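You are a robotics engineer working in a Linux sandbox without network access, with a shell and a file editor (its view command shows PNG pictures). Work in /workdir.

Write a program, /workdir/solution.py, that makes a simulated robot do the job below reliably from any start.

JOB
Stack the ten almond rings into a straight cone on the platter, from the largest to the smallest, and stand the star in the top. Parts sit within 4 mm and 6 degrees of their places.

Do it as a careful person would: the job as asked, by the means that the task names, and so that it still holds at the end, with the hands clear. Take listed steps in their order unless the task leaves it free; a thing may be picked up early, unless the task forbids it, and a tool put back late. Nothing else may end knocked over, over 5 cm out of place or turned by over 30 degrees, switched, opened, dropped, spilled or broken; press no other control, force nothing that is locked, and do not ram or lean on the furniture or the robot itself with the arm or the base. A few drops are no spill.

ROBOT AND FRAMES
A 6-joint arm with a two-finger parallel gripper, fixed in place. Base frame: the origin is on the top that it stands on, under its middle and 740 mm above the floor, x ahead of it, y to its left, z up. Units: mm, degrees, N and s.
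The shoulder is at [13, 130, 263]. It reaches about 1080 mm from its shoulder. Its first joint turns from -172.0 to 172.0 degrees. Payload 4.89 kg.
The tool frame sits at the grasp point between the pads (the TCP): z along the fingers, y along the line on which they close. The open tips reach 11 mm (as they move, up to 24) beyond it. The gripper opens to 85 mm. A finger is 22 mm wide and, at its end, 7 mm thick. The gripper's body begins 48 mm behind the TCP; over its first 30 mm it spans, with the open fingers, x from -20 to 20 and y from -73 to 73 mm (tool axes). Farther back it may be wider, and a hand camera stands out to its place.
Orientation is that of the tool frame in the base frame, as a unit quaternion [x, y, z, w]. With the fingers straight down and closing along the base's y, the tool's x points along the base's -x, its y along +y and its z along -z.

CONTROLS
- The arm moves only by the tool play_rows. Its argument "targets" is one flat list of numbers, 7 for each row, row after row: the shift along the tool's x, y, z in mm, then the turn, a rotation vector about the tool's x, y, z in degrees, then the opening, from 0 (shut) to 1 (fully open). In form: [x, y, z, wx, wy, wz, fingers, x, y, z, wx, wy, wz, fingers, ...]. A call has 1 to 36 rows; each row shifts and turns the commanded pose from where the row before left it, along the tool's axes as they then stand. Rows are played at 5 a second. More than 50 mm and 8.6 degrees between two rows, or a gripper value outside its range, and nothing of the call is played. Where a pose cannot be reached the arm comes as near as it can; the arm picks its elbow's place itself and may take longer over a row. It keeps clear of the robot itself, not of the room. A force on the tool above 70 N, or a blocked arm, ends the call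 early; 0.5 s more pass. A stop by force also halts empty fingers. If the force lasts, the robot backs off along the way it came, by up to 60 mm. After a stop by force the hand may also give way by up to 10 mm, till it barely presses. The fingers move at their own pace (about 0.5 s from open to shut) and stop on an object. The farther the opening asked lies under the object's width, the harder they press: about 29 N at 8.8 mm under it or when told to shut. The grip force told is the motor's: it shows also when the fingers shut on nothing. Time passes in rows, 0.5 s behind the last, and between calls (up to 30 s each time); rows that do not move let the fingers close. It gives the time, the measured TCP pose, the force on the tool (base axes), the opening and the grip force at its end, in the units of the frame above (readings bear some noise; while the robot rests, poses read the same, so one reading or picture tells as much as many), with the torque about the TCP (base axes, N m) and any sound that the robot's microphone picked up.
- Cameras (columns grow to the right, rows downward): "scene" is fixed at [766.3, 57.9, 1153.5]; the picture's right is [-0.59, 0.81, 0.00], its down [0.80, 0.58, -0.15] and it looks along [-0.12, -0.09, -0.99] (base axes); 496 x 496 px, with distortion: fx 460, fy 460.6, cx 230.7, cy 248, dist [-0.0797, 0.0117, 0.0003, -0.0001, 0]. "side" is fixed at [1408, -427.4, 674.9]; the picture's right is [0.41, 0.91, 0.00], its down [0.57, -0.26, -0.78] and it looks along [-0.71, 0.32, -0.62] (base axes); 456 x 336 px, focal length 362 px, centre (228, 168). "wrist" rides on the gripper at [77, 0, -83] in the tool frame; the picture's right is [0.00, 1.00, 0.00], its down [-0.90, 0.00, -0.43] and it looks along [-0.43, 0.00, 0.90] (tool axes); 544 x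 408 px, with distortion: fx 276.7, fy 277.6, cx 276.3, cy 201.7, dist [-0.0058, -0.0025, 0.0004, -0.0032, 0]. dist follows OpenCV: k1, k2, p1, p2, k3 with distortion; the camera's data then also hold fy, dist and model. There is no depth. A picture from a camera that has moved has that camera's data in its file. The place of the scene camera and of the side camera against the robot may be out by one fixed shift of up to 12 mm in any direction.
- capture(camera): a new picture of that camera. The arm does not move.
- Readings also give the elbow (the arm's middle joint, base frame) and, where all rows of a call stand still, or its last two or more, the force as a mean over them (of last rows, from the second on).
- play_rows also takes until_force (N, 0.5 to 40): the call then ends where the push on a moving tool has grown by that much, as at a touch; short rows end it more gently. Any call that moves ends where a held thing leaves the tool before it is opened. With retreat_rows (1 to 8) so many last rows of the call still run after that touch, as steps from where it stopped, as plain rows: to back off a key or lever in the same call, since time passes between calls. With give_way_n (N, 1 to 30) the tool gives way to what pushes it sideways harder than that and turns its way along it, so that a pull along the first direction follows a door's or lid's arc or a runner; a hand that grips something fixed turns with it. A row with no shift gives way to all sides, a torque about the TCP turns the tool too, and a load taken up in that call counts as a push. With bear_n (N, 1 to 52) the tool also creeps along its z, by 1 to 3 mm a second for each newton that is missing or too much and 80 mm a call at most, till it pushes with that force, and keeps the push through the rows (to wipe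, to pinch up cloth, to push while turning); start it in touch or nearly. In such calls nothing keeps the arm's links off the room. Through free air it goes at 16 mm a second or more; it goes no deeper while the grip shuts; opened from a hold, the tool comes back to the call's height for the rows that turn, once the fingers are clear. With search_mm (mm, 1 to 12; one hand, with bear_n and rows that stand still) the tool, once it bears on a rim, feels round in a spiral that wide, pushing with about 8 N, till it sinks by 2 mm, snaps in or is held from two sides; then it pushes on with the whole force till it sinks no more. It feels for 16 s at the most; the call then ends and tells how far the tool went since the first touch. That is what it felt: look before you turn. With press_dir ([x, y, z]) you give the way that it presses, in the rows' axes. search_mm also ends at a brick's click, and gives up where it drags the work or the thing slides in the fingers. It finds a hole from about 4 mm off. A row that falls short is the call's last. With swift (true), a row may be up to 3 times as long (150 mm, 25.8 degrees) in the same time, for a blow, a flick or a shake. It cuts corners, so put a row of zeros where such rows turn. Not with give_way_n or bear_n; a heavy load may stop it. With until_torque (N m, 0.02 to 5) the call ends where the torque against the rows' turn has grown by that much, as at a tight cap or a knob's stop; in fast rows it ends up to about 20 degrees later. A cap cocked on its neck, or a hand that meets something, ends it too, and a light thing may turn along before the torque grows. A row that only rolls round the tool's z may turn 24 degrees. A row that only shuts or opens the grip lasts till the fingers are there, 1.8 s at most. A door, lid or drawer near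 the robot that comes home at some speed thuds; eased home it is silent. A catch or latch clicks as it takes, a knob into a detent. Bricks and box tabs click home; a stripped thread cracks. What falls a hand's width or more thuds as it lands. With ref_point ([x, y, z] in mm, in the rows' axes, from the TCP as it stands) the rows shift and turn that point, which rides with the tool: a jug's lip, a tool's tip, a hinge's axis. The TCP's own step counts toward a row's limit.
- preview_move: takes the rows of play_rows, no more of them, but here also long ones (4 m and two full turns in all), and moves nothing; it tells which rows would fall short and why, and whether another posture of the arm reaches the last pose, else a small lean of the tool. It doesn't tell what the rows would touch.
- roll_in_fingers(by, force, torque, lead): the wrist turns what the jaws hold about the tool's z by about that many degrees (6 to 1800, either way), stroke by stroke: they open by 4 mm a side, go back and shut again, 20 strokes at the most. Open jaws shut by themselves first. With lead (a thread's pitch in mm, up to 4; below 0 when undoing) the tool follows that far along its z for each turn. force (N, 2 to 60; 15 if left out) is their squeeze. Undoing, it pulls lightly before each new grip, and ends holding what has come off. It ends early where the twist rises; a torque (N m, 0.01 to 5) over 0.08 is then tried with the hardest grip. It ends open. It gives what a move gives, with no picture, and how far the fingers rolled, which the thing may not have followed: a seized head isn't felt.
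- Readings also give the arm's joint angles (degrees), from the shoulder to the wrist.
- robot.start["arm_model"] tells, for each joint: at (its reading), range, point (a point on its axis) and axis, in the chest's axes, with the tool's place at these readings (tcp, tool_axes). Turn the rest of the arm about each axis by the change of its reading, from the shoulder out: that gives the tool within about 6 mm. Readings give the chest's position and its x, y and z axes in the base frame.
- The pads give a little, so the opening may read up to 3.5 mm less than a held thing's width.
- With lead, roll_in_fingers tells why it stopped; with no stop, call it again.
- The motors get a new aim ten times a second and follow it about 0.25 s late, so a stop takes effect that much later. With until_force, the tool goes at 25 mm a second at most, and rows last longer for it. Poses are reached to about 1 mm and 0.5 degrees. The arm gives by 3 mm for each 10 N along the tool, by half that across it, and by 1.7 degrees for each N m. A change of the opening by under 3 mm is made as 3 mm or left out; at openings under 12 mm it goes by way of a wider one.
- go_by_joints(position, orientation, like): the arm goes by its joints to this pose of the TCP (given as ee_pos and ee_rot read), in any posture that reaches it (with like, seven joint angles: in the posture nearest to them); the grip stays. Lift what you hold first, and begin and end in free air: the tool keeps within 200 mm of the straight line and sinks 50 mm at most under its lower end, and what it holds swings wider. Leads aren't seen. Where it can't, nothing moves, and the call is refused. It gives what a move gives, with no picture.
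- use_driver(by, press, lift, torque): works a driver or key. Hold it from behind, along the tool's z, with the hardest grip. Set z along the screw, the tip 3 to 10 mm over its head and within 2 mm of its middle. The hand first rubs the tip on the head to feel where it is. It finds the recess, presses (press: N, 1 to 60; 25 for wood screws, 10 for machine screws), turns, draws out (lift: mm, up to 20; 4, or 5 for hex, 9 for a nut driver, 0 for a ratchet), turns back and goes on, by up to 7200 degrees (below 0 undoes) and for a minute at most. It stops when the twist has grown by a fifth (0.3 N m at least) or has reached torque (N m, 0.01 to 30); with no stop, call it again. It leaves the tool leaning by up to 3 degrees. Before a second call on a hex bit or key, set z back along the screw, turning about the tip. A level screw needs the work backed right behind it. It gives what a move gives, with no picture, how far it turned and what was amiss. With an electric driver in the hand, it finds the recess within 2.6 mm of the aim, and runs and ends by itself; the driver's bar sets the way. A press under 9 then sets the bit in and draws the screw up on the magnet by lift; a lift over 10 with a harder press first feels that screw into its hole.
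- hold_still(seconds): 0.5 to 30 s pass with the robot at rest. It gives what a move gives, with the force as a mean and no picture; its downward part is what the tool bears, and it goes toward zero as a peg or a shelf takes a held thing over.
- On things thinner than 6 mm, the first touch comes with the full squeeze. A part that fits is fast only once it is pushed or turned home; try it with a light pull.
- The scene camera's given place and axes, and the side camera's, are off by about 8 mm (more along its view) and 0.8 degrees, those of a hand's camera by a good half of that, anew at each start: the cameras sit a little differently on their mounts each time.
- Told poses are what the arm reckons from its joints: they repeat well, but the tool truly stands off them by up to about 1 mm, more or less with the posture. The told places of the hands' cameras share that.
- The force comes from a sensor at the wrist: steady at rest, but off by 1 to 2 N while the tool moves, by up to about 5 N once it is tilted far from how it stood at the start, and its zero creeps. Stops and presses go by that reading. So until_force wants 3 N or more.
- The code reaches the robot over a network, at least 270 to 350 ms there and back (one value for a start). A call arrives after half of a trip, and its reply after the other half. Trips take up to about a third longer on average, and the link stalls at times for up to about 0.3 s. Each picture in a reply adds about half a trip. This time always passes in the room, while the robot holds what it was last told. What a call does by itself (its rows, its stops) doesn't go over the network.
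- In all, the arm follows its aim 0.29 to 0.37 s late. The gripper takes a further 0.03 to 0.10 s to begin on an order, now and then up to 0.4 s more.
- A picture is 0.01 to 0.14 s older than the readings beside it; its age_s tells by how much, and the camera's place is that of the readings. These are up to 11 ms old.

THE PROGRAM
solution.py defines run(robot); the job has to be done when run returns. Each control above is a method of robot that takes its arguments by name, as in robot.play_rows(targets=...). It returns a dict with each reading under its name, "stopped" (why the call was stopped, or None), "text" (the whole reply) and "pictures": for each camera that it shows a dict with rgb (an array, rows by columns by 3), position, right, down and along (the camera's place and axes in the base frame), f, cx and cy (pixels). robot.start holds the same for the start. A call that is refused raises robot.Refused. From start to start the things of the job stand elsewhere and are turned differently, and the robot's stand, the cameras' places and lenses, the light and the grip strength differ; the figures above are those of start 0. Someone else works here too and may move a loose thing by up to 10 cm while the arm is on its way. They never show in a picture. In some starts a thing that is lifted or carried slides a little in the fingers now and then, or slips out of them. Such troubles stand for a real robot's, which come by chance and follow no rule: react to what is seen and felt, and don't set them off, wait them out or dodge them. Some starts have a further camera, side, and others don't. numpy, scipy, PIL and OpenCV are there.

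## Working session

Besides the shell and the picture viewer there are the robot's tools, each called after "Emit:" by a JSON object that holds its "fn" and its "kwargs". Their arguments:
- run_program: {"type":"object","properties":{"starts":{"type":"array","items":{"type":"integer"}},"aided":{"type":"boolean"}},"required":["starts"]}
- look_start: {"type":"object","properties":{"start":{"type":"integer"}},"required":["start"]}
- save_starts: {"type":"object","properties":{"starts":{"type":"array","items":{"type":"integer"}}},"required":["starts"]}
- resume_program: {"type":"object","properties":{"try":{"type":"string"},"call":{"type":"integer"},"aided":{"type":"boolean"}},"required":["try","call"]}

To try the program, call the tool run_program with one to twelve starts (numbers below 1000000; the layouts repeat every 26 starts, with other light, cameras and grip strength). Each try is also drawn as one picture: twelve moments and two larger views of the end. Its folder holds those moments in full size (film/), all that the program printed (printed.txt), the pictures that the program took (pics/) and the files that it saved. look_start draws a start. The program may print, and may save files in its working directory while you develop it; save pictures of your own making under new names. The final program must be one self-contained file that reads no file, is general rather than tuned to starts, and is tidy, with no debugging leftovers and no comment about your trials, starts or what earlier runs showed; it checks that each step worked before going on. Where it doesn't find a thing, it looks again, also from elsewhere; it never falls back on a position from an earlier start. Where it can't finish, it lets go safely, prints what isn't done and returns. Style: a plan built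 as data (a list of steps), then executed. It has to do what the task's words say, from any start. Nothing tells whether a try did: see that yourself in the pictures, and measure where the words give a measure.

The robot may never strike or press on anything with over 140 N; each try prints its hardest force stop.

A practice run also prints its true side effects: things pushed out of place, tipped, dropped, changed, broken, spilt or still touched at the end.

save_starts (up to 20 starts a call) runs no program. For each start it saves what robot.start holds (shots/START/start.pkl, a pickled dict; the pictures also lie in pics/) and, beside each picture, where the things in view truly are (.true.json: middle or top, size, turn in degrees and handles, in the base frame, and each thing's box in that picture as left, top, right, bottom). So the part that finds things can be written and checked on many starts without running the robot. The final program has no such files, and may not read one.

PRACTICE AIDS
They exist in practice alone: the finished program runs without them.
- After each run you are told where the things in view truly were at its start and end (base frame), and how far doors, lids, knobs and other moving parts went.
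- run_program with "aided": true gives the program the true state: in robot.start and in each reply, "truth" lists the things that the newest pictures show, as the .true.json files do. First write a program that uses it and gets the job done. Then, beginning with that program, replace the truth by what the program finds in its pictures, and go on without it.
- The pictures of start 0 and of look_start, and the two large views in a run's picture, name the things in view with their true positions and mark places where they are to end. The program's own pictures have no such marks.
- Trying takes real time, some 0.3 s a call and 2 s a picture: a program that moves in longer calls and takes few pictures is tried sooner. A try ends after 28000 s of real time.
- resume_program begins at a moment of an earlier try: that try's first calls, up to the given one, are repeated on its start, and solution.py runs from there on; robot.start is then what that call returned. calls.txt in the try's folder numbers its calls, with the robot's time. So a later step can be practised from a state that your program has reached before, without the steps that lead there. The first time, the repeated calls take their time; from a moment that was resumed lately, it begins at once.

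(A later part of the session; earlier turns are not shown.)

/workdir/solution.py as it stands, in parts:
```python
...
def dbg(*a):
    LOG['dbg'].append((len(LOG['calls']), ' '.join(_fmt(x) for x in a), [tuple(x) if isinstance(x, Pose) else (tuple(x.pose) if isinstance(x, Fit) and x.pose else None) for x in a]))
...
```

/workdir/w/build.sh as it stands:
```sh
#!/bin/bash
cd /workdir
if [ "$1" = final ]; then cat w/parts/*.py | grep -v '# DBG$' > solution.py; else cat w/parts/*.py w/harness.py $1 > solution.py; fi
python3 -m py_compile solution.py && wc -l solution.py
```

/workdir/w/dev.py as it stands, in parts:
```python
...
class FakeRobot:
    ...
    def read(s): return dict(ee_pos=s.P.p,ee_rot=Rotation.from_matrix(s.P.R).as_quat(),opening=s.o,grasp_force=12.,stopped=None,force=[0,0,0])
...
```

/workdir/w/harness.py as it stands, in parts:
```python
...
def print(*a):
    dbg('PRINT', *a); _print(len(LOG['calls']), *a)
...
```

```bash
cd /workdir; for s in 784 786 789 798; do echo == $s; grep -B5 -A2 -E "left the tool|swung|found nothing" runs/037_start$s/dbg.txt | cut -c1-150; done; echo; tail -32 runs/037_start798/dbg.txt | cut -c1-420
```

```text
== 784
76 hover <[563.6 -166.3 10.4] t0.5 s0.87 v0.76> <[563.6 -166.3 10.4] t0.5 s0.91 v0.88>
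76 grasp [577.3 -114.7 30.7] 0 15.0
78 low [0.62 -0.01 0.43] [0.70 -0.40 0.20] None
79 grip 2.3 15.2 7.9
81 grip 3.4 15.2 11.2
82 PRINT stack the 122 mm ring: stopped in row 5: the held thing left the tool; the commanded pose is now the measured one
82 lost 122 [564.0 -165.2 55.6] t0.6
85 flatring <[564.0 -164.0 11.0] t0.2 s0.93 v1.00>
== 786
34 grasp [747.0 -229.6 30.8] 0 15.0
36 low [-0.24 -0.48 0.19] [0.30 -0.40 1.2] None
37 grip 2.3 14.0 2.7
39 grip 4.3 13.6 6.7
41 grip 5.4 13.2 11.1
42 PRINT stack the 142 mm ring: stopped in row 5: the held thing left the tool; the commanded pose is now the measured one
42 lost 142 [730.4 -290.8 56.2] t0.2
45 flatring <[730.7 -290.2 11.1] t0.3 s0.95 v0.95>
--
88 grip 4.8 13.6 10.9
91 inhand [371.9 58.0 75.9] t0.2 <[369.2 53.5 71.5] t7.5 s0.87 v0.56>
91 aside [730.6 -290.9 10.5] t0.0 [746.6 -232.9 33.3] t163.5
94 low [0.08 0.24 9.0] [-0.10 -1.3 1.7] row's line, as far along as the tool got
96 low [0.38 0.24 8.9] [0.00 -1.5 1.5] row's line, as far along as the tool got
98 PRINT stack the 132 mm ring: it has swung in the fingers
101 flatring <[730.7 -290.6 11.2] t0.2 s0.94 v1.00>
109 askew <[731.2 -290.3 9.5] t0.5 s0.93 v0.95> <[730.8 -290.4 10.8] t0.1 s0.91 v1.00>
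--
122 grasp [787.3 -275.8 30.9] 0 15.0
124 low [-0.43 -0.76 -0.24] [0.20 -0.30 0.50] None
125 grip 3.2 15.3 10.4
127 grip 4.7 15.3 12.8
129 grip 5.4 14.8 13.9
130 PRINT stack the 132 mm ring: stopped in row 5: the held thing left the tool; the commanded pose is now the measured one
130 lost 132 [731.2 -290.7 56.4] t0.7
133 flatring <[731.0 -290.5 11.3] t0.4 s0.93 v0.97>
--
154 grasp [787.6 -275.9 31.1] 0 15.0
156 low [-0.01 -0.52 -0.05] [0.40 -0.50 0.30] None
157 grip 3.2 15.3 10.8
159 grip 4.6 15.3 12.1
161 grip 5.4 14.8 13.6
162 PRINT stack the 132 mm ring: stopped in row 5: the held thing left the tool; the commanded pose is now the measured one
162 lost 132 [731.5 -290.8 57.3] t0.7
165 flatring <[732.0 -290.2 11.5] t0.3 s0.94 v0.96>
--
397 grip 8.0 47.2 9.4
399 grip 9.1 45.2 4.2
401 grip 11.0 43.5 7.7
403 grip 11.9 42.0 6.3
405 grip 12.8 40.7 4.7
406 PRINT stack the 52 mm ring: the fingers found nothing
409 flatring <[207.8 164.4 11.8] t2.1 s0.89 v1.00>
417 askew <[208.2 164.5 10.5] t0.5 s0.82 v0.93> <[208.0 164.4 11.4] t1.5 s0.78 v1.00>
== 789
157 meas 82 [906.2 147.0 11.4] t0.1
160 hover <[906.1 147.1 11.4] t0.5 s0.86 v0.82> <[906.1 147.1 11.4] t0.5 s0.88 v0.91>
160 grasp [897.6 114.8 31.5] 0 15.0
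162 low [0.99 0.27 -0.09] [0.70 0.70 0.60] None
163 grip 2.3 15.5 10.7
164 PRINT stack the 82 mm ring: stopped in row 5: the held thing left the tool; the commanded pose is now the measured one
164 lost 82 [905.6 146.6 54.8] t0.4
167 flatring <[906.1 143.5 11.1] t0.1 s0.91 v1.00>
== 798
55 hover <[224.9 192.8 11.5] t0.6 s0.87 v0.79> <[224.9 192.8 11.5] t0.6 s0.91 v0.90>
55 grasp [239.9 249.1 32.0] 0 15.0
57 low [1.1 -0.07 0.29] [0.60 -0.10 0.80] None
58 grip 2.3 14.4 5.4
60 grip 4.0 14.1 11.7
61 PRINT stack the 132 mm ring: stopped in row 5: the held thing left the tool; the commanded pose is now the measured one
61 lost 132 [224.7 193.7 65.2] t0.8
64 flatring <[223.1 197.7 11.5] t0.3 s0.94 v1.00>

254 low [0.38 -0.34 3.2] [0.70 -0.50 1.1] row's line, as far along as the tool got
254 down 0.7 [0.70 -0.50 1.1] [498.6 -26.1 119.2] t0.4
258 plat <[498.1 -26.8 0.64] t0.0 s1.00 v1.00>
258 check <[498.1 -27.2 118.5] t0.0 s1.00 v1.00> 0.4
260 flatring <[225.0 192.8 11.2] t1.4 s0.88 v1.00>
260 meas 52 [225.0 192.8 11.2] t1.4
263 hover <[224.8 192.8 11.0] t0.6 s0.81 v1.00> <[224.8 192.8 11.0] t0.6 s0.85 v1.00>
263 grasp [225.4 195.9 28.8] 11 52
265 low [0.46 0.80 -1.1] [0.90 -0.20 0.80] None
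266 grip 4.5 49.9 5.5
268 grip 7.5 48.6 14.6
271 inhand [404.0 49.4 178.7] t0.2 <[405.0 51.4 180.2] t1.2 s0.72 v0.83>
273 plat <[498.0 -26.6 0.64] t0.0 s0.77 v0.90>
275 low [-0.09 0.11 4.0] [0.30 -1.1 1.2] row's line, as far along as the tool got
275 down 1.5 [0.30 -1.1 1.2] [497.9 -26.5 133.0] t0.1
279 plat <[497.8 -26.7 0.64] t0.0 s1.00 v1.00>
279 check <[496.6 -28.3 131.5] t0.0 s1.00 v1.00> 2.0
285 cone <[497.8 -26.6 0.10] t0.0 s0.72 v1.00> <[497.4 -27.7 15.7] t0.0 s0.57 v1.00> <[497.4 -28.0 27.2] t0.0 s0.84 v1.00> <[497.5 -27.3 40.3] t0.0 s0.93 v1.00> <[498.2 -27.0 53.4] t0.0 s0.94 v1.00> <[497.5 -26.5 66.6] t0.0 s0.89 v1.00> <[498.0 -27.4 79.6] t0.0 s0.96 v1.00> <[497.9 -26.8 92.6] t0.0 s0.99 v1.00> <[497.5 -27.6 105.6] t0.0 s0.96 v1.00> <[498.2 -27.7 118.6] t0.0 s1.00 v1.00> <[495.8 -29.8 131.5] t0.0 s0.
291 star <[333.1 366.6 3.8] t0.2 s0.88 v1.00>
291 meas topper [333.1 366.6 3.8] t0.2
294 hover <[332.9 366.4 3.9] t0.4 s0.85 v1.00> <[332.9 366.4 3.9] t0.4 s0.87 v1.00>
294 grasp [332.9 366.6 39.7] 0 34.0
296 low [-0.28 -0.31 1.7] [0.60 -0.50 0.70] None
297 grip 2.3 33.9 18.5
300 inhand [452.1 74.4 173.2] t0.0 <[453.2 74.9 174.3] t0.7 s0.95 v0.66>
302 plat <[497.9 -26.5 0.64] t0.0 s0.84 v1.00>
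304 low [1.1 -0.89 2.1] [0.60 -0.50 1.5] row's line, as far along as the tool got
304 down -0.5 [0.60 -0.50 1.5] [497.7 -29.0 125.6] t0.0
312 star <[497.8 -29.1 125.4] t0.3 s0.89 v1.00>
312 crown [496.7 -28.1 126.0] t0.0 [497.8 -29.1 125.4] t0.3
318 cone <[497.8 -26.5 0.28] t0.0 s0.71 v1.00> <[497.3 -27.4 16.0] t0.0 s0.56 v1.00> <[497.3 -27.9 27.4] t0.0 s0.82 v1.00> <[497.4 -27.2 40.5] t0.0 s0.86 v1.00> <[498.4 -27.0 53.5] t0.0 s0.99 v1.00> <[497.6 -26.5 66.6] t0.0 s0.93 v1.00> <[498.2 -27.5 79.6] t0.0 s0.95 v1.00> <[498.1 -26.9 92.7] t0.0 s1.00 v1.00> <[497.7 -27.7 105.6] t0.0 s0.99 v1.00> <[498.6 -28.1 118.6] t0.0 s1.00 v1.00> <[497.1 -30.3 131.5] t0.0 s0.
320 PRINT The cone is stacked and the star stands in its top.
```

```bash
cd /workdir; python3 - <<'E'
exec(open('/workdir/w/dev.py').read())
import re,collections
rows=[];first=collections.defaultdict(list);again=[]
for d in sorted(glob.glob('/workdir/runs/03[12367]_start*')):
    if not os.path.exists(d+'/log.pkl'): continue
    L=pickle.load(open(d+'/log.pkl','rb'))['dbg']
    if 'The cone is' not in L[-1][1]: continue
    cones=[x for x in L if x[1].startswith('cone') and len(x[2])==12]
    c=cones[-1][2]; P=np.array([x[0][:2] for x in c[2:]])-c[1][0][:2]
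    holes={}
    prev=None
    for i,x in enumerate(L):
        if x[1].startswith('check'):
            p=x[2][1][0]; k=int(round((p[2]-14.5)/13)); plat=L[i-1][2][1][0]
            holes[k]=p[:2]-plat[:2]
            if any(y[1].startswith('down') for y in L[i-3:i]): first[k].append(np.linalg.norm(holes[k]))
    H=np.array([holes[k] for k in range(10)])
    rows.append((d[-8:],H,P))
H=np.array([r[1] for r in rows]);P=np.array([r[2] for r in rows])
n=lambda a:np.linalg.norm(a,axis=-1)
print(len(rows))
print('hole mean',n(H).mean(0));print('hole max',n(H).max(0))
print('groove mean',n(P).mean(0));print('groove max',n(P).max(0))
print('diff mean',n(P-H).mean(0));print('diff max',n(P-H).max(0))
M=(H+P)/2
print('avg max',n(M).max(0)); print('adjacent',n(np.diff(M,axis=1)).max(0))
for k in range(10): a=np.array(first[k]); print(142-10*k,len(a),[(t,int((a>t).sum())) for t in (1.4,1.6,1.8,2.0,2.2)])
print(np.sort(n(M).max(1))[::-1][:15])
E
grep -c "left the tool" runs/03[12367]_*/printed.txt | awk -F: '{n[$2]++} END{for(k in n) print k,n[k]}'; grep -h "left the tool" runs/03[12367]_*/printed.txt | sed 's/^[0-9]* //; s/: the held.*//' | sort | uniq -c
```

```text
47
hole mean [0.97 0.85 0.73 0.89 0.85 0.86 0.69 0.82 0.69 0.74]
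hole max [2.58 2.11 2.18 1.84 1.95 2.16 1.64 2.12 1.74 2.  ]
groove mean [1.   1.06 0.9  1.02 1.03 1.06 0.98 1.16 1.24 1.39]
groove max [2.31 2.96 2.4  2.22 3.13 2.6  2.42 2.72 3.27 4.16]
diff mean [0.28 0.75 0.53 0.45 0.56 0.5  0.8  0.79 0.91 1.12]
diff max [0.91 1.47 1.25 1.15 1.44 1.45 2.58 2.77 3.12 3.69]
avg max [2.14 2.25 2.01 1.9  2.41 2.3  1.69 2.13 2.12 2.81]
adjacent [3.1  2.56 2.45 3.96 2.7  2.6  2.18 2.56 2.97]
142 47 [(1.4, 10), (1.6, 5), (1.8, 3), (2.0, 0), (2.2, 0)]
132 47 [(1.4, 7), (1.6, 5), (1.8, 3), (2.0, 1), (2.2, 0)]
122 47 [(1.4, 6), (1.6, 2), (1.8, 1), (2.0, 1), (2.2, 0)]
112 48 [(1.4, 10), (1.6, 1), (1.8, 1), (2.0, 0), (2.2, 0)]
102 47 [(1.4, 10), (1.6, 6), (1.8, 1), (2.0, 0), (2.2, 0)]
92 48 [(1.4, 7), (1.6, 5), (1.8, 3), (2.0, 3), (2.2, 1)]
82 47 [(1.4, 1), (1.6, 1), (1.8, 0), (2.0, 0), (2.2, 0)]
72 48 [(1.4, 7), (1.6, 6), (1.8, 3), (2.0, 2), (2.2, 1)]
62 47 [(1.4, 2), (1.6, 1), (1.8, 0), (2.0, 0), (2.2, 0)]
52 48 [(1.4, 3), (1.6, 1), (1.8, 1), (2.0, 0), (2.2, 0)]
[2.81 2.41 2.39 2.3  2.23 2.14 2.14 2.13 2.12 2.01 2.01 2.   1.96 1.96 1.94]
0 35
1 13
3 1
      1 stack the 102 mm ring: stopped in row 7
      1 stack the 122 mm ring: stopped in row 5
      4 stack the 132 mm ring: stopped in row 5
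      1 stack the 142 mm ring: stopped in row 5
      1 stack the 142 mm ring: stopped in row 7
      1 stack the 52 mm ring: stopped in row 2
      1 stack the 52 mm ring: stopped in row 3
      1 stack the 72 mm ring: stopped in row 1
      1 stack the 72 mm ring: stopped in row 2
      1 stack the 72 mm ring: stopped in row 5
      1 stack the 82 mm ring: stopped in row 5
      1 stack the 82 mm ring: stopped in row 6
      1 stack the 92 mm ring: stopped in row 5
```

```bash
cd /workdir; w/build.sh final; grep -nE "dbg|DBG|_tb|open\(|pickle|truth|import " solution.py; grep -n -i "start" solution.py | cut -c1-130; awk 'length>120' solution.py | wc -l; python3 -m pyflakes solution.py 2>/dev/null; grep -n "print(" solution.py; cp solution.py w/final_v1.py; md5sum solution.py
```

```text
1655 solution.py
7:import itertools
8:from collections import namedtuple
9:from contextlib import suppress
11:import cv2
12:import numpy as np
13:from scipy.ndimage import gaussian_filter, gaussian_filter1d
14:from scipy.optimize import least_squares, minimize
15:from scipy.spatial.transform import Rotation
856:    start, end = a.p - SHOULDER, turn(UP, -arc) @ (b.p - SHOULDER)
857:    length = np.hypot(np.linalg.norm(end - start), np.radians(arc) * max(apart(a.p, SHOULDER), apart(b.p, SHOULDER)))
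859:    return [Pose(SHOULDER + turn(UP, arc * t) @ (start + (end - start) * t), turn(UP, twist * t) @ turn(rest, t) @ a.R)
863:def routes(start, goal, step):
864:    """Ways from start to goal, the lowest and shortest first, and last those drawn in to an easy reach."""
870:    lowest = max(start.p[2], goal.p[2])
873:        a, b = drawn_in(start, most, height), drawn_in(goal, most, height)
875:            yield between(start, a, step) + sweep(a, b, step, curved, long_way) + between(b, goal, step)
883:        self.reading = robot.start
884:        self.asked = min(float(robot.start["opening"]), FULL_OPENING)
995:        """Views of the target from several directions, starting on the side that the wrist is turned to."""
0
1645:            print(f"{step.text}: {trouble}")
1651:        print("The cone is stacked and the star stands in its top.")
1655:    print("Not done: " + "; ".join(step.text for step in plan[number:]))
fc548817f7fc1cad84d7c360d3e13d9a  solution.py
```

Emit:
{"fn": "run_program", "kwargs": {"starts": [808,811,813,814,816,817,819,820,821,822,823,825]}}

```text
start 808: the program ran to its end; ended at 655 s after 356 calls; force stops 0; side effects: none; picture: runs/038_start808/film.png
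truly, at the start (base frame, mm): red rimmed platter middle [544.0, 2.0, 7.0], turned 135.0 degrees; almond ring middle [733.0, -290.0, 10.0], turned 134.0 degrees; almond ring middle [258.0, 223.0, 10.0], turned 169.0 degrees; almond ring middle [479.0, 217.0, 10.0], turned -154.0 degrees; almond ring middle [673.0, -129.0, 10.0], turned -69.0 degrees; almond ring middle [360.0, 103.0, 10.0], turned -80.0 degrees; almond ring middle [788.0, -41.0, 10.0], turned 38.0 degrees; almond ring middle [376.0, 306.0, 10.0], turned -6.0 degrees; almond ring middle [871.0, -128.0, 10.0], turned 34.0 degrees; almond ring middle [733.0, -290.0, 10.0], turned 70.0 degrees; almond ring middle [258.0, 223.0, 10.0], turned 105.0 degrees; star topper middle [281.0, 447.0, 13.0], turned -137.0 degrees; leaflet middle [350.0, -187.0, 133.0], turned 135.0 degrees
truly, at the end (base frame, mm): red rimmed platter middle [544.0, 2.0, 7.0], turned 135.0 degrees; almond ring middle [543.0, 2.0, 14.0], turned 148.0 degrees; almond ring middle [545.0, 2.0, 27.0], turned -161.0 degrees; almond ring middle [544.0, 3.0, 40.0], turned -171.0 degrees; almond ring middle [544.0, 2.0, 53.0], turned -70.0 degrees; almond ring middle [545.0, 2.0, 66.0], turned -125.0 degrees; almond ring middle [545.0, 2.0, 79.0], turned 38.0 degrees; almond ring middle [545.0, 2.0, 92.0], turned -52.0 degrees; almond ring middle [544.0, 2.0, 105.0], turned 1.0 degrees; almond ring middle [544.0, 2.0, 118.0], turned 39.0 degrees; almond ring middle [546.0, 1.0, 131.0], turned 110.0 degrees; star topper middle [545.0, 1.0, 159.0], turned -30.0 degrees; leaflet middle [350.0, -187.0, 133.0], turned 135.0 degrees
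The cone is stacked and the star stands in its top.

start 811: the program ran to its end; ended at 676 s after 344 calls; force stops 0; side effects: none; picture: runs/038_start811/film.png
truly, at the start (base frame, mm): red rimmed platter middle [506.0, -103.0, 7.0], turned 135.0 degrees; almond ring middle [725.0, -371.0, 10.0], turned 135.0 degrees; almond ring middle [227.0, 104.0, 10.0], turned 175.0 degrees; almond ring middle [447.0, 120.0, 10.0], turned -148.0 degrees; almond ring middle [607.0, -267.0, 10.0], turned -114.0 degrees; almond ring middle [340.0, -6.0, 10.0], turned -74.0 degrees; almond ring middle [769.0, -87.0, 10.0], turned -61.0 degrees; almond ring middle [336.0, 198.0, 10.0], turned 0.0 degrees; almond ring middle [909.0, -242.0, 10.0], turned -155.0 degrees; almond ring middle [725.0, -371.0, 10.0], turned 71.0 degrees; almond ring middle [227.0, 104.0, 10.0], turned 111.0 degrees; star topper middle [422.0, 278.0, 33.0], turned 115.0 degrees; lined cookie sheet middle [331.0, 111.0, 7.0], turned 138.0 degrees; leaflet middle [318.0, -292.0, 133.0], turned 134.0 degrees
truly, at the end (base frame, mm): red rimmed platter middle [506.0, -103.0, 7.0], turned 135.0 degrees; almond ring middle [507.0, -104.0, 14.0], turned 151.0 degrees; almond ring middle [504.0, -103.0, 27.0], turned 160.0 degrees; almond ring middle [507.0, -103.0, 40.0], turned -163.0 degrees; almond ring middle [505.0, -102.0, 53.0], turned -115.0 degrees; almond ring middle [506.0, -102.0, 66.0], turned -120.0 degrees; almond ring middle [506.0, -103.0, 79.0], turned -33.0 degrees; almond ring middle [506.0, -102.0, 92.0], turned -60.0 degrees; almond ring middle [506.0, -102.0, 105.0], turned -170.0 degrees; almond ring middle [506.0, -102.0, 118.0], turned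 40.0 degrees; almond ring middle [505.0, -102.0, 131.0], turned 116.0 degrees; star topper middle [505.0, -102.0, 159.0], turned 60.0 degrees; leaflet middle [318.0, -292.0, 133.0], turned 134.0 degrees; lined cookie sheet middle [331.0, 111.0, 7.0], turned 138.0 degrees
stack the 132 mm ring: stopped in row 5: the held thing left the tool; the commanded pose is now the measured one
The cone is stacked and the star stands in its top.

start 813: the program ran to its end; ended at 655 s after 336 calls; force stops 0; side effects: none; picture: runs/038_start813/film.png
truly, at the start (base frame, mm): red rimmed platter middle [506.0, -32.0, 7.0], turned 135.0 degrees; almond ring middle [716.0, -310.0, 10.0], turned 135.0 degrees; almond ring middle [238.0, 192.0, 10.0], turned 172.0 degrees; almond ring middle [458.0, 196.0, 10.0], turned -151.0 degrees; almond ring middle [621.0, -166.0, 10.0], turned 125.0 degrees; almond ring middle [344.0, 77.0, 10.0], turned -77.0 degrees; almond ring middle [770.0, -59.0, 10.0], turned 86.0 degrees; almond ring middle [351.0, 280.0, 10.0], turned -3.0 degrees; almond ring middle [877.0, -152.0, 10.0], turned -139.0 degrees; almond ring middle [716.0, -310.0, 10.0], turned 71.0 degrees; almond ring middle [238.0, 192.0, 10.0], turned 108.0 degrees; star topper middle [296.0, 376.0, 33.0], turned 156.0 degrees; leaflet middle [325.0, -212.0, 133.0], turned 135.0 degrees; lined cookie sheet middle [720.0, -207.0, 7.0], turned 135.0 degrees
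truly, at the end (base frame, mm): red rimmed platter middle [506.0, -32.0, 7.0], turned 135.0 degrees; almond ring middle [507.0, -32.0, 14.0], turned 151.0 degrees; almond ring middle [506.0, -31.0, 27.0], turned 123.0 degrees; almond ring middle [506.0, -32.0, 40.0], turned 179.0 degrees; almond ring middle [505.0, -32.0, 53.0], turned 124.0 degrees; almond ring middle [505.0, -32.0, 66.0], turned -122.0 degrees; almond ring middle [506.0, -33.0, 79.0], turned 101.0 degrees; almond ring middle [507.0, -32.0, 92.0], turned -49.0 degrees; almond ring middle [506.0, -31.0, 105.0], turned -171.0 degrees; almond ring middle [506.0, -31.0, 118.0], turned 41.0 degrees; almond ring middle [506.0, -32.0, 131.0], turned 107.0 degrees; star topper middle [507.0, -31.0, 159.0], turned 83.0 degrees; leaflet middle [325.0, -212.0, 133.0], turned 135.0 degrees; lined cookie sheet middle [342.0, 193.0, 7.0], turned 135.0 degrees
stack the 132 mm ring: stopped in row 7: the held thing left the tool; the commanded pose is now the measured one
The cone is stacked and the star stands in its top.

start 814: the program ran to its end; ended at 534 s after 291 calls; force stops 0; side effects: none; picture: runs/038_start814/film.png
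truly, at the start (base frame, mm): red rimmed platter middle [576.0, -103.0, 7.0], turned 135.0 degrees; almond ring middle [795.0, -371.0, 10.0], turned 135.0 degrees; almond ring middle [287.0, 95.0, 10.0], turned 175.0 degrees; almond ring middle [507.0, 113.0, 10.0], turned -148.0 degrees; almond ring middle [677.0, -267.0, 10.0], turned -114.0 degrees; almond ring middle [406.0, -29.0, 10.0], turned 33.0 degrees; almond ring middle [782.0, -178.0, 10.0], turned -143.0 degrees; almond ring middle [395.0, 190.0, 10.0], turned 0.0 degrees; almond ring middle [950.0, -240.0, 10.0], turned 54.0 degrees; almond ring middle [795.0, -371.0, 10.0], turned 71.0 degrees; almond ring middle [287.0, 95.0, 10.0], turned 111.0 degrees; star topper middle [428.0, 349.0, 33.0], turned -76.0 degrees; leaflet middle [386.0, -293.0, 133.0], turned 135.0 degrees; lined cookie sheet middle [391.0, 103.0, 7.0], turned 138.0 degrees
truly, at the end (base frame, mm): red rimmed platter middle [576.0, -103.0, 7.0], turned 135.0 degrees; almond ring middle [577.0, -104.0, 14.0], turned 151.0 degrees; almond ring middle [576.0, -102.0, 27.0], turned 100.0 degrees; almond ring middle [576.0, -102.0, 40.0], turned -177.0 degrees; almond ring middle [576.0, -103.0, 53.0], turned -99.0 degrees; almond ring middle [576.0, -102.0, 66.0], turned 35.0 degrees; almond ring middle [576.0, -103.0, 79.0], turned -173.0 degrees; almond ring middle [577.0, -103.0, 92.0], turned -30.0 degrees; almond ring middle [577.0, -103.0, 105.0], turned 55.0 degrees; almond ring middle [577.0, -103.0, 118.0], turned 85.0 degrees; almond ring middle [577.0, -103.0, 131.0], turned 155.0 degrees; star topper middle [577.0, -102.0, 159.0], turned -135.0 degrees; leaflet middle [386.0, -293.0, 133.0], turned 135.0 degrees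; lined cookie sheet middle [391.0, 103.0, 7.0], turned 138.0 degrees
The cone is stacked and the star stands in its top.

start 816: the program ran to its end; ended at 653 s after 337 calls; force stops 0; side effects: none; picture: runs/038_start816/film.png
truly, at the start (base frame, mm): red rimmed platter middle [571.0, -32.0, 7.0], turned 136.0 degrees; almond ring middle [800.0, -301.0, 10.0], turned 135.0 degrees; almond ring middle [315.0, 205.0, 10.0], turned 169.0 degrees; almond ring middle [592.0, 226.0, 10.0], turned 49.0 degrees; almond ring middle [698.0, -166.0, 10.0], turned -58.0 degrees; almond ring middle [417.0, 85.0, 10.0], turned -80.0 degrees; almond ring middle [861.0, -73.0, 10.0], turned 110.0 degrees; almond ring middle [433.0, 288.0, 10.0], turned -6.0 degrees; almond ring middle [998.0, -184.0, 10.0], turned -83.0 degrees; almond ring middle [800.0, -301.0, 10.0], turned 71.0 degrees; almond ring middle [315.0, 205.0, 10.0], turned 105.0 degrees; star topper middle [356.0, 441.0, 13.0], turned 40.0 degrees; leaflet middle [373.0, -165.0, 133.0], turned 134.0 degrees; sweet bun middle [107.0, -542.0, 286.0]
truly, at the end (base frame, mm): red rimmed platter middle [571.0, -32.0, 7.0], turned 136.0 degrees; almond ring middle [571.0, -33.0, 14.0], turned 150.0 degrees; almond ring middle [571.0, -33.0, 27.0], turned 95.0 degrees; almond ring middle [570.0, -32.0, 40.0], turned 154.0 degrees; almond ring middle [572.0, -33.0, 53.0], turned -59.0 degrees; almond ring middle [571.0, -32.0, 66.0], turned -155.0 degrees; almond ring middle [572.0, -33.0, 79.0], turned 110.0 degrees; almond ring middle [570.0, -33.0, 92.0], turned 8.0 degrees; almond ring middle [571.0, -32.0, 105.0], turned -89.0 degrees; almond ring middle [572.0, -33.0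, 118.0], turned 86.0 degrees; almond ring middle [572.0, -32.0, 131.0], turned 135.0 degrees; star topper middle [572.0, -31.0, 159.0], turned 152.0 degrees; leaflet middle [373.0, -165.0, 133.0], turned 134.0 degrees
stack the 72 mm ring: stopped in row 4: the held thing left the tool; the commanded pose is now the measured one
The cone is stacked and the star stands in its top.

start 817: the program ran to its end; ended at 616 s after 326 calls; force stops 0; side effects: none; picture: runs/038_start817/film.png
truly, at the start (base frame, mm): red rimmed platter middle [541.0, -138.0, 7.0], turned 135.0 degrees; almond ring middle [763.0, -397.0, 10.0], turned 134.0 degrees; almond ring middle [269.0, 88.0, 10.0], turned 168.0 degrees; almond ring middle [490.0, 78.0, 10.0], turned -155.0 degrees; almond ring middle [648.0, -291.0, 10.0], turned -115.0 degrees; almond ring middle [368.0, -34.0, 10.0], turned -81.0 degrees; almond ring middle [842.0, -239.0, 10.0], turned -57.0 degrees; almond ring middle [388.0, 169.0, 10.0], turned -7.0 degrees; almond ring middle [926.0, -324.0, 10.0], turned 174.0 degrees; almond ring middle [763.0, -397.0, 10.0], turned 70.0 degrees; almond ring middle [269.0, 88.0, 10.0], turned 104.0 degrees; star topper middle [344.0, 358.0, 13.0], turned -137.0 degrees; lined cookie sheet middle [373.0, 83.0, 7.0], turned 131.0 degrees
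truly, at the end (base frame, mm): red rimmed platter middle [541.0, -138.0, 7.0], turned 135.0 degrees; almond ring middle [541.0, -138.0, 14.0], turned 148.0 degrees; almond ring middle [541.0, -137.0, 27.0], turned 76.0 degrees; almond ring middle [540.0, -138.0, 40.0], turned 159.0 degrees; almond ring middle [540.0, -139.0, 53.0], turned -100.0 degrees; almond ring middle [540.0, -139.0, 66.0], turned -80.0 degrees; almond ring middle [541.0, -137.0, 79.0], turned -71.0 degrees; almond ring middle [540.0, -138.0, 92.0], turned -50.0 degrees; almond ring middle [541.0, -138.0, 105.0], turned 175.0 degrees; almond ring middle [541.0, -138.0, 118.0], turned 75.0 degrees; almond ring middle [541.0, -138.0, 131.0], turned 165.0 degrees; star topper middle [541.0, -138.0, 159.0], turned -63.0 degrees; leaflet middle [357.0, -341.0, 133.0], turned 132.0 degrees
stack the 62 mm ring: it has been moved
The cone is stacked and the star stands in its top.

start 819: the program ran to its end; ended at 577 s after 292 calls; force stops 0; side effects: none; picture: runs/038_start819/film.png
truly, at the start (base frame, mm): red rimmed platter middle [549.0, -62.0, 7.0], turned 135.0 degrees; almond ring middle [760.0, -336.0, 10.0], turned 135.0 degrees; almond ring middle [263.0, 177.0, 10.0], turned 166.0 degrees; almond ring middle [483.0, 158.0, 10.0], turned -157.0 degrees; almond ring middle [642.0, -232.0, 10.0], turned -114.0 degrees; almond ring middle [355.0, 25.0, 10.0], turned 118.0 degrees; almond ring middle [824.0, -78.0, 10.0], turned -46.0 degrees; almond ring middle [386.0, 253.0, 10.0], turned -9.0 degrees; almond ring middle [915.0, -267.0, 10.0], turned 72.0 degrees; almond ring middle [760.0, -336.0, 10.0], turned 71.0 degrees; almond ring middle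 [263.0, 177.0, 10.0], turned 102.0 degrees; star topper middle [393.0, 336.0, 37.0], turned 129.0 degrees; leaflet middle [315.0, -202.0, 133.0], turned 137.0 degrees; sweet bun middle [72.0, -577.0, 286.0]; chocolate cookie middle [96.0, -582.0, 119.0], turned 129.0 degrees; cherry cookie middle [28.0, -523.0, 119.0], turned 147.0 degrees
truly, at the end (base frame, mm): red rimmed platter middle [549.0, -62.0, 7.0], turned 135.0 degrees; almond ring middle [548.0, -62.0, 14.0], turned 149.0 degrees; almond ring middle [549.0, -62.0, 27.0], turned 75.0 degrees; almond ring middle [549.0, -63.0, 40.0], turned 171.0 degrees; almond ring middle [549.0, -62.0, 53.0], turned -100.0 degrees; almond ring middle [549.0, -62.0, 66.0], turned 119.0 degrees; almond ring middle [550.0, -62.0, 79.0], turned -46.0 degrees; almond ring middle [549.0, -62.0, 92.0], turned -25.0 degrees; almond ring middle [550.0, -62.0, 105.0], turned 73.0 degrees; almond ring middle [550.0, -62.0, 118.0], turned 87.0 degrees; almond ring middle [549.0, -62.0, 131.0], turned 72.0 degrees; star topper middle [548.0, -62.0, 159.0], turned 29.0 degrees; leaflet middle [315.0, -202.0, 133.0], turned 137.0 degrees
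The cone is stacked and the star stands in its top.

start 820: the program ran to its end; ended at 622 s after 308 calls; force stops 0; side effects: none; picture: runs/038_start820/film.png
truly, at the start (base frame, mm): red rimmed platter middle [506.0, -32.0, 7.0], turned 135.0 degrees; almond ring middle [725.0, -301.0, 10.0], turned 135.0 degrees; almond ring middle [235.0, 189.0, 10.0], turned 172.0 degrees; almond ring middle [456.0, 194.0, 10.0], turned -151.0 degrees; almond ring middle [607.0, -197.0, 10.0], turned -114.0 degrees; almond ring middle [343.0, 74.0, 10.0], turned -77.0 degrees; almond ring middle [715.0, -97.0, 10.0], turned 37.0 degrees; almond ring middle [349.0, 278.0, 10.0], turned -3.0 degrees; almond ring middle [874.0, -140.0, 10.0], turned -34.0 degrees; almond ring middle [851.0, -252.0, 10.0], turned 134.0 degrees; almond ring middle [235.0, 189.0, 10.0], turned 108.0 degrees; star topper middle [346.0, 426.0, 33.0], turned -130.0 degrees; leaflet middle [325.0, -208.0, 133.0], turned 140.0 degrees; sweet bun middle [36.0, -542.0, 286.0]; chocolate cookie middle [60.0, -547.0, 119.0], turned 129.0 degrees; cherry cookie middle [-8.0, -488.0, 119.0], turned 147.0 degrees
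truly, at the end (base frame, mm): red rimmed platter middle [506.0, -32.0, 7.0], turned 135.0 degrees; almond ring middle [506.0, -33.0, 14.0], turned 150.0 degrees; almond ring middle [506.0, -31.0, 27.0], turned 52.0 degrees; almond ring middle [506.0, -32.0, 40.0], turned 149.0 degrees; almond ring middle [506.0, -32.0, 53.0], turned -99.0 degrees; almond ring middle [505.0, -32.0, 66.0], turned -92.0 degrees; almond ring middle [507.0, -33.0, 79.0], turned 24.0 degrees; almond ring middle [506.0, -32.0, 92.0], turned -48.0 degrees; almond ring middle [506.0, -32.0, 105.0], turned -19.0 degrees; almond ring middle [506.0, -32.0, 118.0], turned 149.0 degrees; almond ring middle [506.0, -32.0, 131.0], turned 122.0 degrees; star topper middle [506.0, -32.0, 159.0], turned -165.0 degrees; leaflet middle [325.0, -208.0, 133.0], turned 140.0 degrees; lined cookie sheet middle [339.0, 191.0, 7.0], turned 135.0 degrees
stack the 112 mm ring: it has been moved
The cone is stacked and the star stands in its top.

start 821: the program ran to its end; ended at 565 s after 284 calls; force stops 0; side effects: none; picture: runs/038_start821/film.png
truly, at the start (base frame, mm): red rimmed platter middle [540.0, -121.0, 7.0], turned 137.0 degrees; almond ring middle [795.0, -371.0, 10.0], turned 135.0 degrees; almond ring middle [290.0, 127.0, 10.0], turned 172.0 degrees; almond ring middle [510.0, 131.0, 10.0], turned -151.0 degrees; almond ring middle [677.0, -267.0, 10.0], turned -114.0 degrees; almond ring middle [396.0, 12.0, 10.0], turned -77.0 degrees; almond ring middle [788.0, -161.0, 10.0], turned -163.0 degrees; almond ring middle [403.0, 215.0, 10.0], turned -3.0 degrees; almond ring middle [952.0, -222.0, 10.0], turned -173.0 degrees; almond ring middle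 [795.0, -371.0, 10.0], turned 71.0 degrees; almond ring middle [290.0, 127.0, 10.0], turned 108.0 degrees; star topper middle [438.0, 338.0, 33.0], turned 109.0 degrees; lined cookie sheet middle [394.0, 128.0, 7.0], turned 135.0 degrees
truly, at the end (base frame, mm): red rimmed platter middle [540.0, -121.0, 7.0], turned 137.0 degrees; almond ring middle [541.0, -121.0, 14.0], turned 151.0 degrees; almond ring middle [539.0, -122.0, 27.0], turned 52.0 degrees; almond ring middle [539.0, -122.0, 40.0], turned 164.0 degrees; almond ring middle [540.0, -122.0, 53.0], turned -99.0 degrees; almond ring middle [540.0, -122.0, 66.0], turned -92.0 degrees; almond ring middle [540.0, -122.0, 79.0], turned -178.0 degrees; almond ring middle [541.0, -121.0, 92.0], turned -49.0 degrees; almond ring middle [541.0, -122.0, 105.0], turned -173.0 degrees; almond ring middle [540.0, -122.0, 118.0], turned 86.0 degrees; almond ring middle [540.0, -121.0, 131.0], turned 136.0 degrees; star topper middle [540.0, -119.0, 159.0], turned 45.0 degrees; leaflet middle [401.0, -296.0, 133.0], turned 137.0 degrees; lined cookie sheet middle [394.0, 128.0, 7.0], turned 135.0 degrees
The cone is stacked and the star stands in its top.

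start 822: the program ran to its end; ended at 727 s after 369 calls; force stops 0; side effects: none; picture: runs/038_start822/film.png
truly, at the start (base frame, mm): red rimmed platter middle [561.0, -123.0, 7.0], turned 136.0 degrees; almond ring middle [760.0, -407.0, 10.0], turned 135.0 degrees; almond ring middle [268.0, 98.0, 10.0], turned 168.0 degrees; almond ring middle [488.0, 87.0, 10.0], turned -155.0 degrees; almond ring middle [642.0, -303.0, 10.0], turned -114.0 degrees; almond ring middle [366.0, -25.0, 10.0], turned -81.0 degrees; almond ring middle [810.0, -144.0, 10.0], turned 101.0 degrees; almond ring middle [387.0, 178.0, 10.0], turned -7.0 degrees; almond ring middle [957.0, -281.0, 10.0], turned 17.0 degrees; almond ring middle [760.0, -407.0, 10.0], turned 71.0 degrees; almond ring middle [268.0, 98.0, 10.0], turned 104.0 degrees; star topper middle [334.0, 277.0, 33.0], turned 72.0 degrees; leaflet middle [361.0, -341.0, 133.0], turned 141.0 degrees; lined cookie sheet middle [371.0, 92.0, 7.0], turned 131.0 degrees
truly, at the end (base frame, mm): red rimmed platter middle [561.0, -123.0, 7.0], turned 136.0 degrees; almond ring middle [562.0, -124.0, 14.0], turned 150.0 degrees; almond ring middle [560.0, -123.0, 27.0], turned -176.0 degrees; almond ring middle [560.0, -124.0, 40.0], turned 131.0 degrees; almond ring middle [561.0, -124.0, 53.0], turned -99.0 degrees; almond ring middle [561.0, -123.0, 66.0], turned -80.0 degrees; almond ring middle [560.0, -124.0, 79.0], turned 88.0 degrees; almond ring middle [560.0, -124.0, 92.0], turned -52.0 degrees; almond ring middle [561.0, -124.0, 105.0], turned 16.0 degrees; almond ring middle [561.0, -124.0, 118.0], turned 87.0 degrees; almond ring middle [561.0, -123.0, 131.0], turned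 149.0 degrees; star topper middle [561.0, -123.0, 159.0], turned 30.0 degrees; leaflet middle [361.0, -341.0, 133.0], turned 141.0 degrees
stack the 132 mm ring: stopped in row 4: the held thing left the tool; the commanded pose is now the measured one
stack the 132 mm ring: it has swung in the fingers
The cone is stacked and the star stands in its top.

start 823: the program ran to its end; ended at 594 s after 310 calls; force stops 0; side effects: none; picture: runs/038_start823/film.png
truly, at the start (base frame, mm): red rimmed platter middle [647.0, -32.0, 7.0], turned 135.0 degrees; almond ring middle [872.0, -294.0, 10.0], turned 132.0 degrees; almond ring middle [379.0, 212.0, 10.0], turned 165.0 degrees; almond ring middle [599.0, 191.0, 10.0], turned -158.0 degrees; almond ring middle [785.0, -153.0, 10.0], turned 144.0 degrees; almond ring middle [472.0, 85.0, 10.0], turned -84.0 degrees; almond ring middle [936.0, -78.0, 10.0], turned 116.0 degrees; almond ring middle [502.0, 287.0, 10.0], turned -10.0 degrees; almond ring middle [1070.0, -208.0, 10.0], turned 152.0 degrees; almond ring middle [872.0, -294.0, 10.0], turned 68.0 degrees; almond ring middle [379.0, 212.0, 10.0], turned 101.0 degrees; star topper middle [514.0, 402.0, 37.0], turned -18.0 degrees; leaflet middle [416.0, -174.0, 133.0], turned 138.0 degrees; sweet bun middle [178.0, -542.0, 286.0]
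truly, at the end (base frame, mm): red rimmed platter middle [647.0, -32.0, 7.0], turned 135.0 degrees; almond ring middle [648.0, -32.0, 14.0], turned 147.0 degrees; almond ring middle [648.0, -30.0, 27.0], turned -165.0 degrees; almond ring middle [649.0, -32.0, 40.0], turned 172.0 degrees; almond ring middle [647.0, -31.0, 53.0], turned 143.0 degrees; almond ring middle [647.0, -30.0, 66.0], turned -115.0 degrees; almond ring middle [647.0, -31.0, 79.0], turned 115.0 degrees; almond ring middle [647.0, -31.0, 92.0], turned 34.0 degrees; almond ring middle [648.0, -31.0, 105.0], turned 166.0 degrees; almond ring middle [648.0, -31.0, 118.0], turned 84.0 degrees; almond ring middle [648.0, -31.0, 131.0], turned 131.0 degrees; star topper middle [648.0, -31.0, 159.0], turned -61.0 degrees; leaflet middle [416.0, -174.0, 133.0], turned 138.0 degrees; lined cookie sheet middle [483.0, 202.0, 7.0], turned 128.0 degrees
The cone is stacked and the star stands in its top.

start 825: the program ran to its end; ended at 570 s after 316 calls; force stops 0; side effects: none; picture: runs/038_start825/film.png
truly, at the start (base frame, mm): red rimmed platter middle [597.0, -85.0, 7.0], turned 37.0 degrees; almond ring middle [795.0, -371.0, 10.0], turned 135.0 degrees; almond ring middle [298.0, 133.0, 10.0], turned 172.0 degrees; almond ring middle [518.0, 137.0, 10.0], turned -151.0 degrees; almond ring middle [699.0, -240.0, 10.0], turned 135.0 degrees; almond ring middle [404.0, 18.0, 10.0], turned -77.0 degrees; almond ring middle [835.0, -151.0, 10.0], turned 113.0 degrees; almond ring middle [411.0, 222.0, 10.0], turned -3.0 degrees; almond ring middle [943.0, -291.0, 10.0], turned -101.0 degrees; almond ring middle [795.0, -371.0, 10.0], turned 71.0 degrees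; almond ring middle [298.0, 133.0, 10.0], turned 108.0 degrees; star topper middle [337.0, 277.0, 37.0], turned 109.0 degrees; leaflet middle [437.0, -304.0, 133.0], turned 136.0 degrees; lined cookie sheet middle [402.0, 135.0, 7.0], turned 135.0 degrees
truly, at the end (base frame, mm): red rimmed platter middle [597.0, -85.0, 7.0], turned 37.0 degrees; almond ring middle [598.0, -85.0, 14.0], turned 151.0 degrees; almond ring middle [597.0, -84.0, 27.0], turned -144.0 degrees; almond ring middle [598.0, -85.0, 40.0], turned -166.0 degrees; almond ring middle [597.0, -85.0, 53.0], turned 134.0 degrees; almond ring middle [597.0, -86.0, 66.0], turned -122.0 degrees; almond ring middle [597.0, -86.0, 79.0], turned 112.0 degrees; almond ring middle [596.0, -85.0, 92.0], turned -34.0 degrees; almond ring middle [597.0, -85.0, 105.0], turned -163.0 degrees; almond ring middle [597.0, -84.0, 118.0], turned 65.0 degrees; almond ring middle [596.0, -84.0, 131.0], turned 108.0 degrees; star topper middle [597.0, -84.0, 159.0], turned 69.0 degrees; leaflet middle [437.0, -304.0, 133.0], turned 136.0 degrees
truly, parts that move: brown carton left wall turns from 90 (shut) to 0 (open) degrees: 2 at the start, 2 to 2 on the way, 2 at the end; brown carton left top flap turns from 90 (shut) to 0 (open) degrees: 0 at the start, 0 to 0 on the way, 0 at the end
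stack the 92 mm ring: it has been moved
The cone is stacked and the star stands in its top.
```

View /workdir/runs/038_start822/film.png

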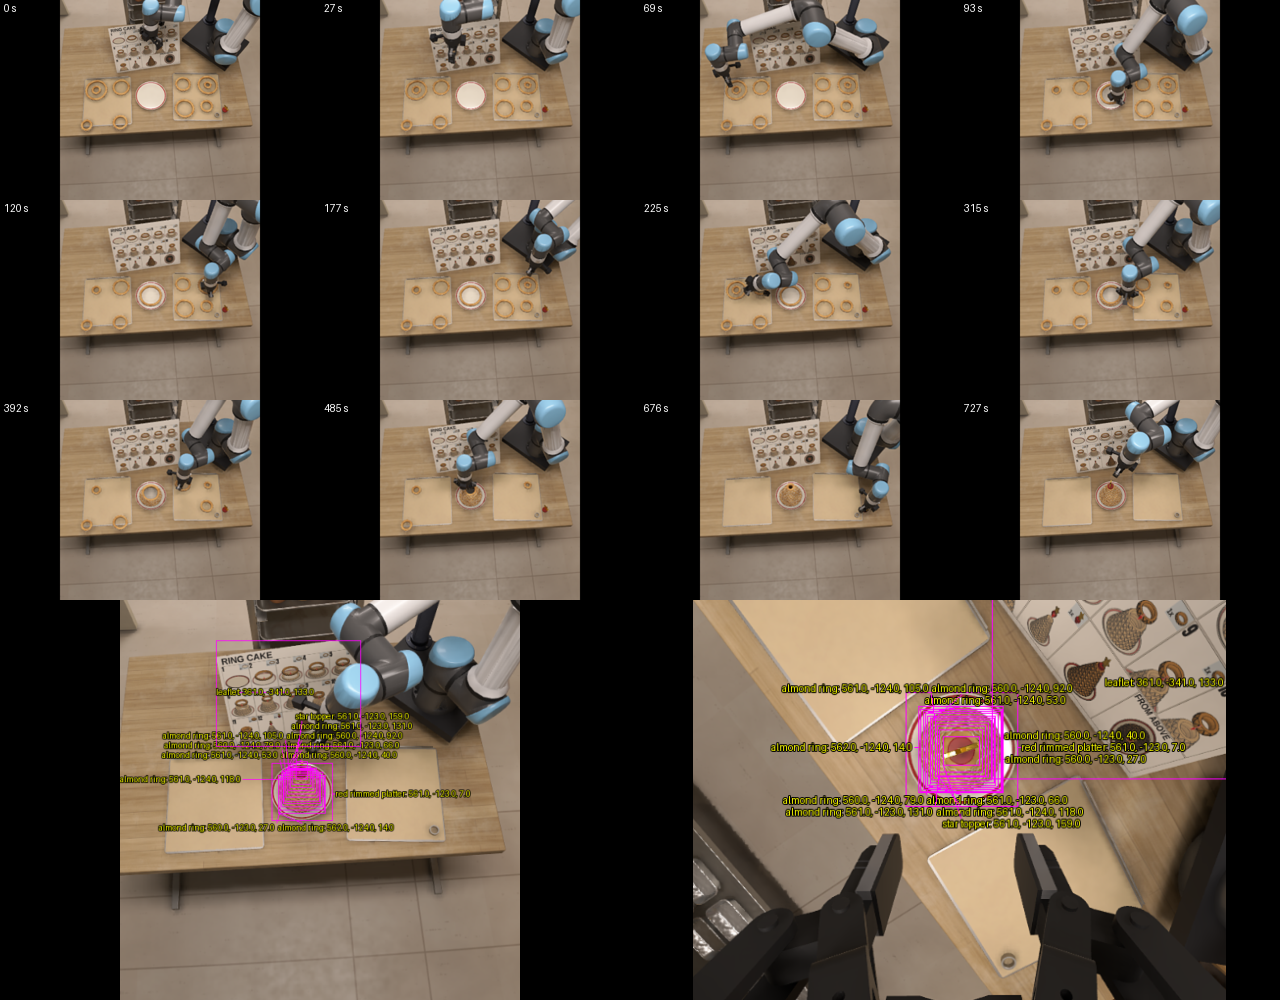

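```bash
cd /workdir; python3 - <<'E'
import glob,re,collections,numpy as np
R=collections.defaultdict(list)
for d in sorted(glob.glob('/workdir/runs/03[12367]_start*')):
    try: L=open(d+'/dbg.txt').read().splitlines()
    except: continue
    part=None;n=0
    for i,l in enumerate(L[:-1]):
        w=l.split()
        if w[1]=='meas': part=w[2]
        if w[1]=='grip' and L[i+1].split()[1]!='grip' and 'nothing' not in L[i+1]:
            n+=1
            R[part].append((float(w[4]),float(w[3]),'left the tool' in L[i+1],d[-3:],n))
for p,v in R.items():
    f=np.array([x[0] for x in v]); s=np.array([x[2] for x in v])
    print(p,len(v),'held: force %.1f (min %.1f)'%(f[~s].mean(),f[~s].min()),'slipped:',[(x[0],x[1],x[3],x[4]) for x in v if x[2]])
E
for s in 811 813 816 822; do grep -n -m1 -B3 "left the tool" runs/038_start$s/calls.txt | cut -c1-170; done; md5sum solution.py
```

```text
142 51 held: force 11.6 (min 9.7) slipped: [(9.8, 13.6, '327', 1), (11.1, 13.2, '786', 1)]
132 57 held: force 11.6 (min 9.6) slipped: [(11.1, 15.1, '365', 2), (13.9, 14.8, '786', 4), (13.6, 14.8, '786', 5), (11.7, 14.1, '798', 2)]
122 50 held: force 11.5 (min 9.7) slipped: [(11.2, 15.2, '784', 3)]
112 50 held: force 11.7 (min 9.6) slipped: []
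102 52 held: force 11.8 (min 9.6) slipped: []
92 51 held: force 11.4 (min 9.6) slipped: [(10.3, 15.5, '376', 6)]
82 51 held: force 12.1 (min 9.7) slipped: [(10.0, 16.0, '324', 7), (10.7, 15.5, '789', 7)]
72 58 held: force 11.3 (min 9.6) slipped: [(10.5, 68.8, '272', 8), (10.3, 64.5, '524', 8), (16.1, 65.6, '576', 8)]
62 49 held: force 11.9 (min 9.6) slipped: []
52 53 held: force 12.7 (min 9.8) slipped: [(10.0, 49.1, '323', 11), (13.8, 48.8, '394', 11)]
topper 61 held: force 17.5 (min 10.7) slipped: []
fc548817f7fc1cad84d7c360d3e13d9a  solution.py
```

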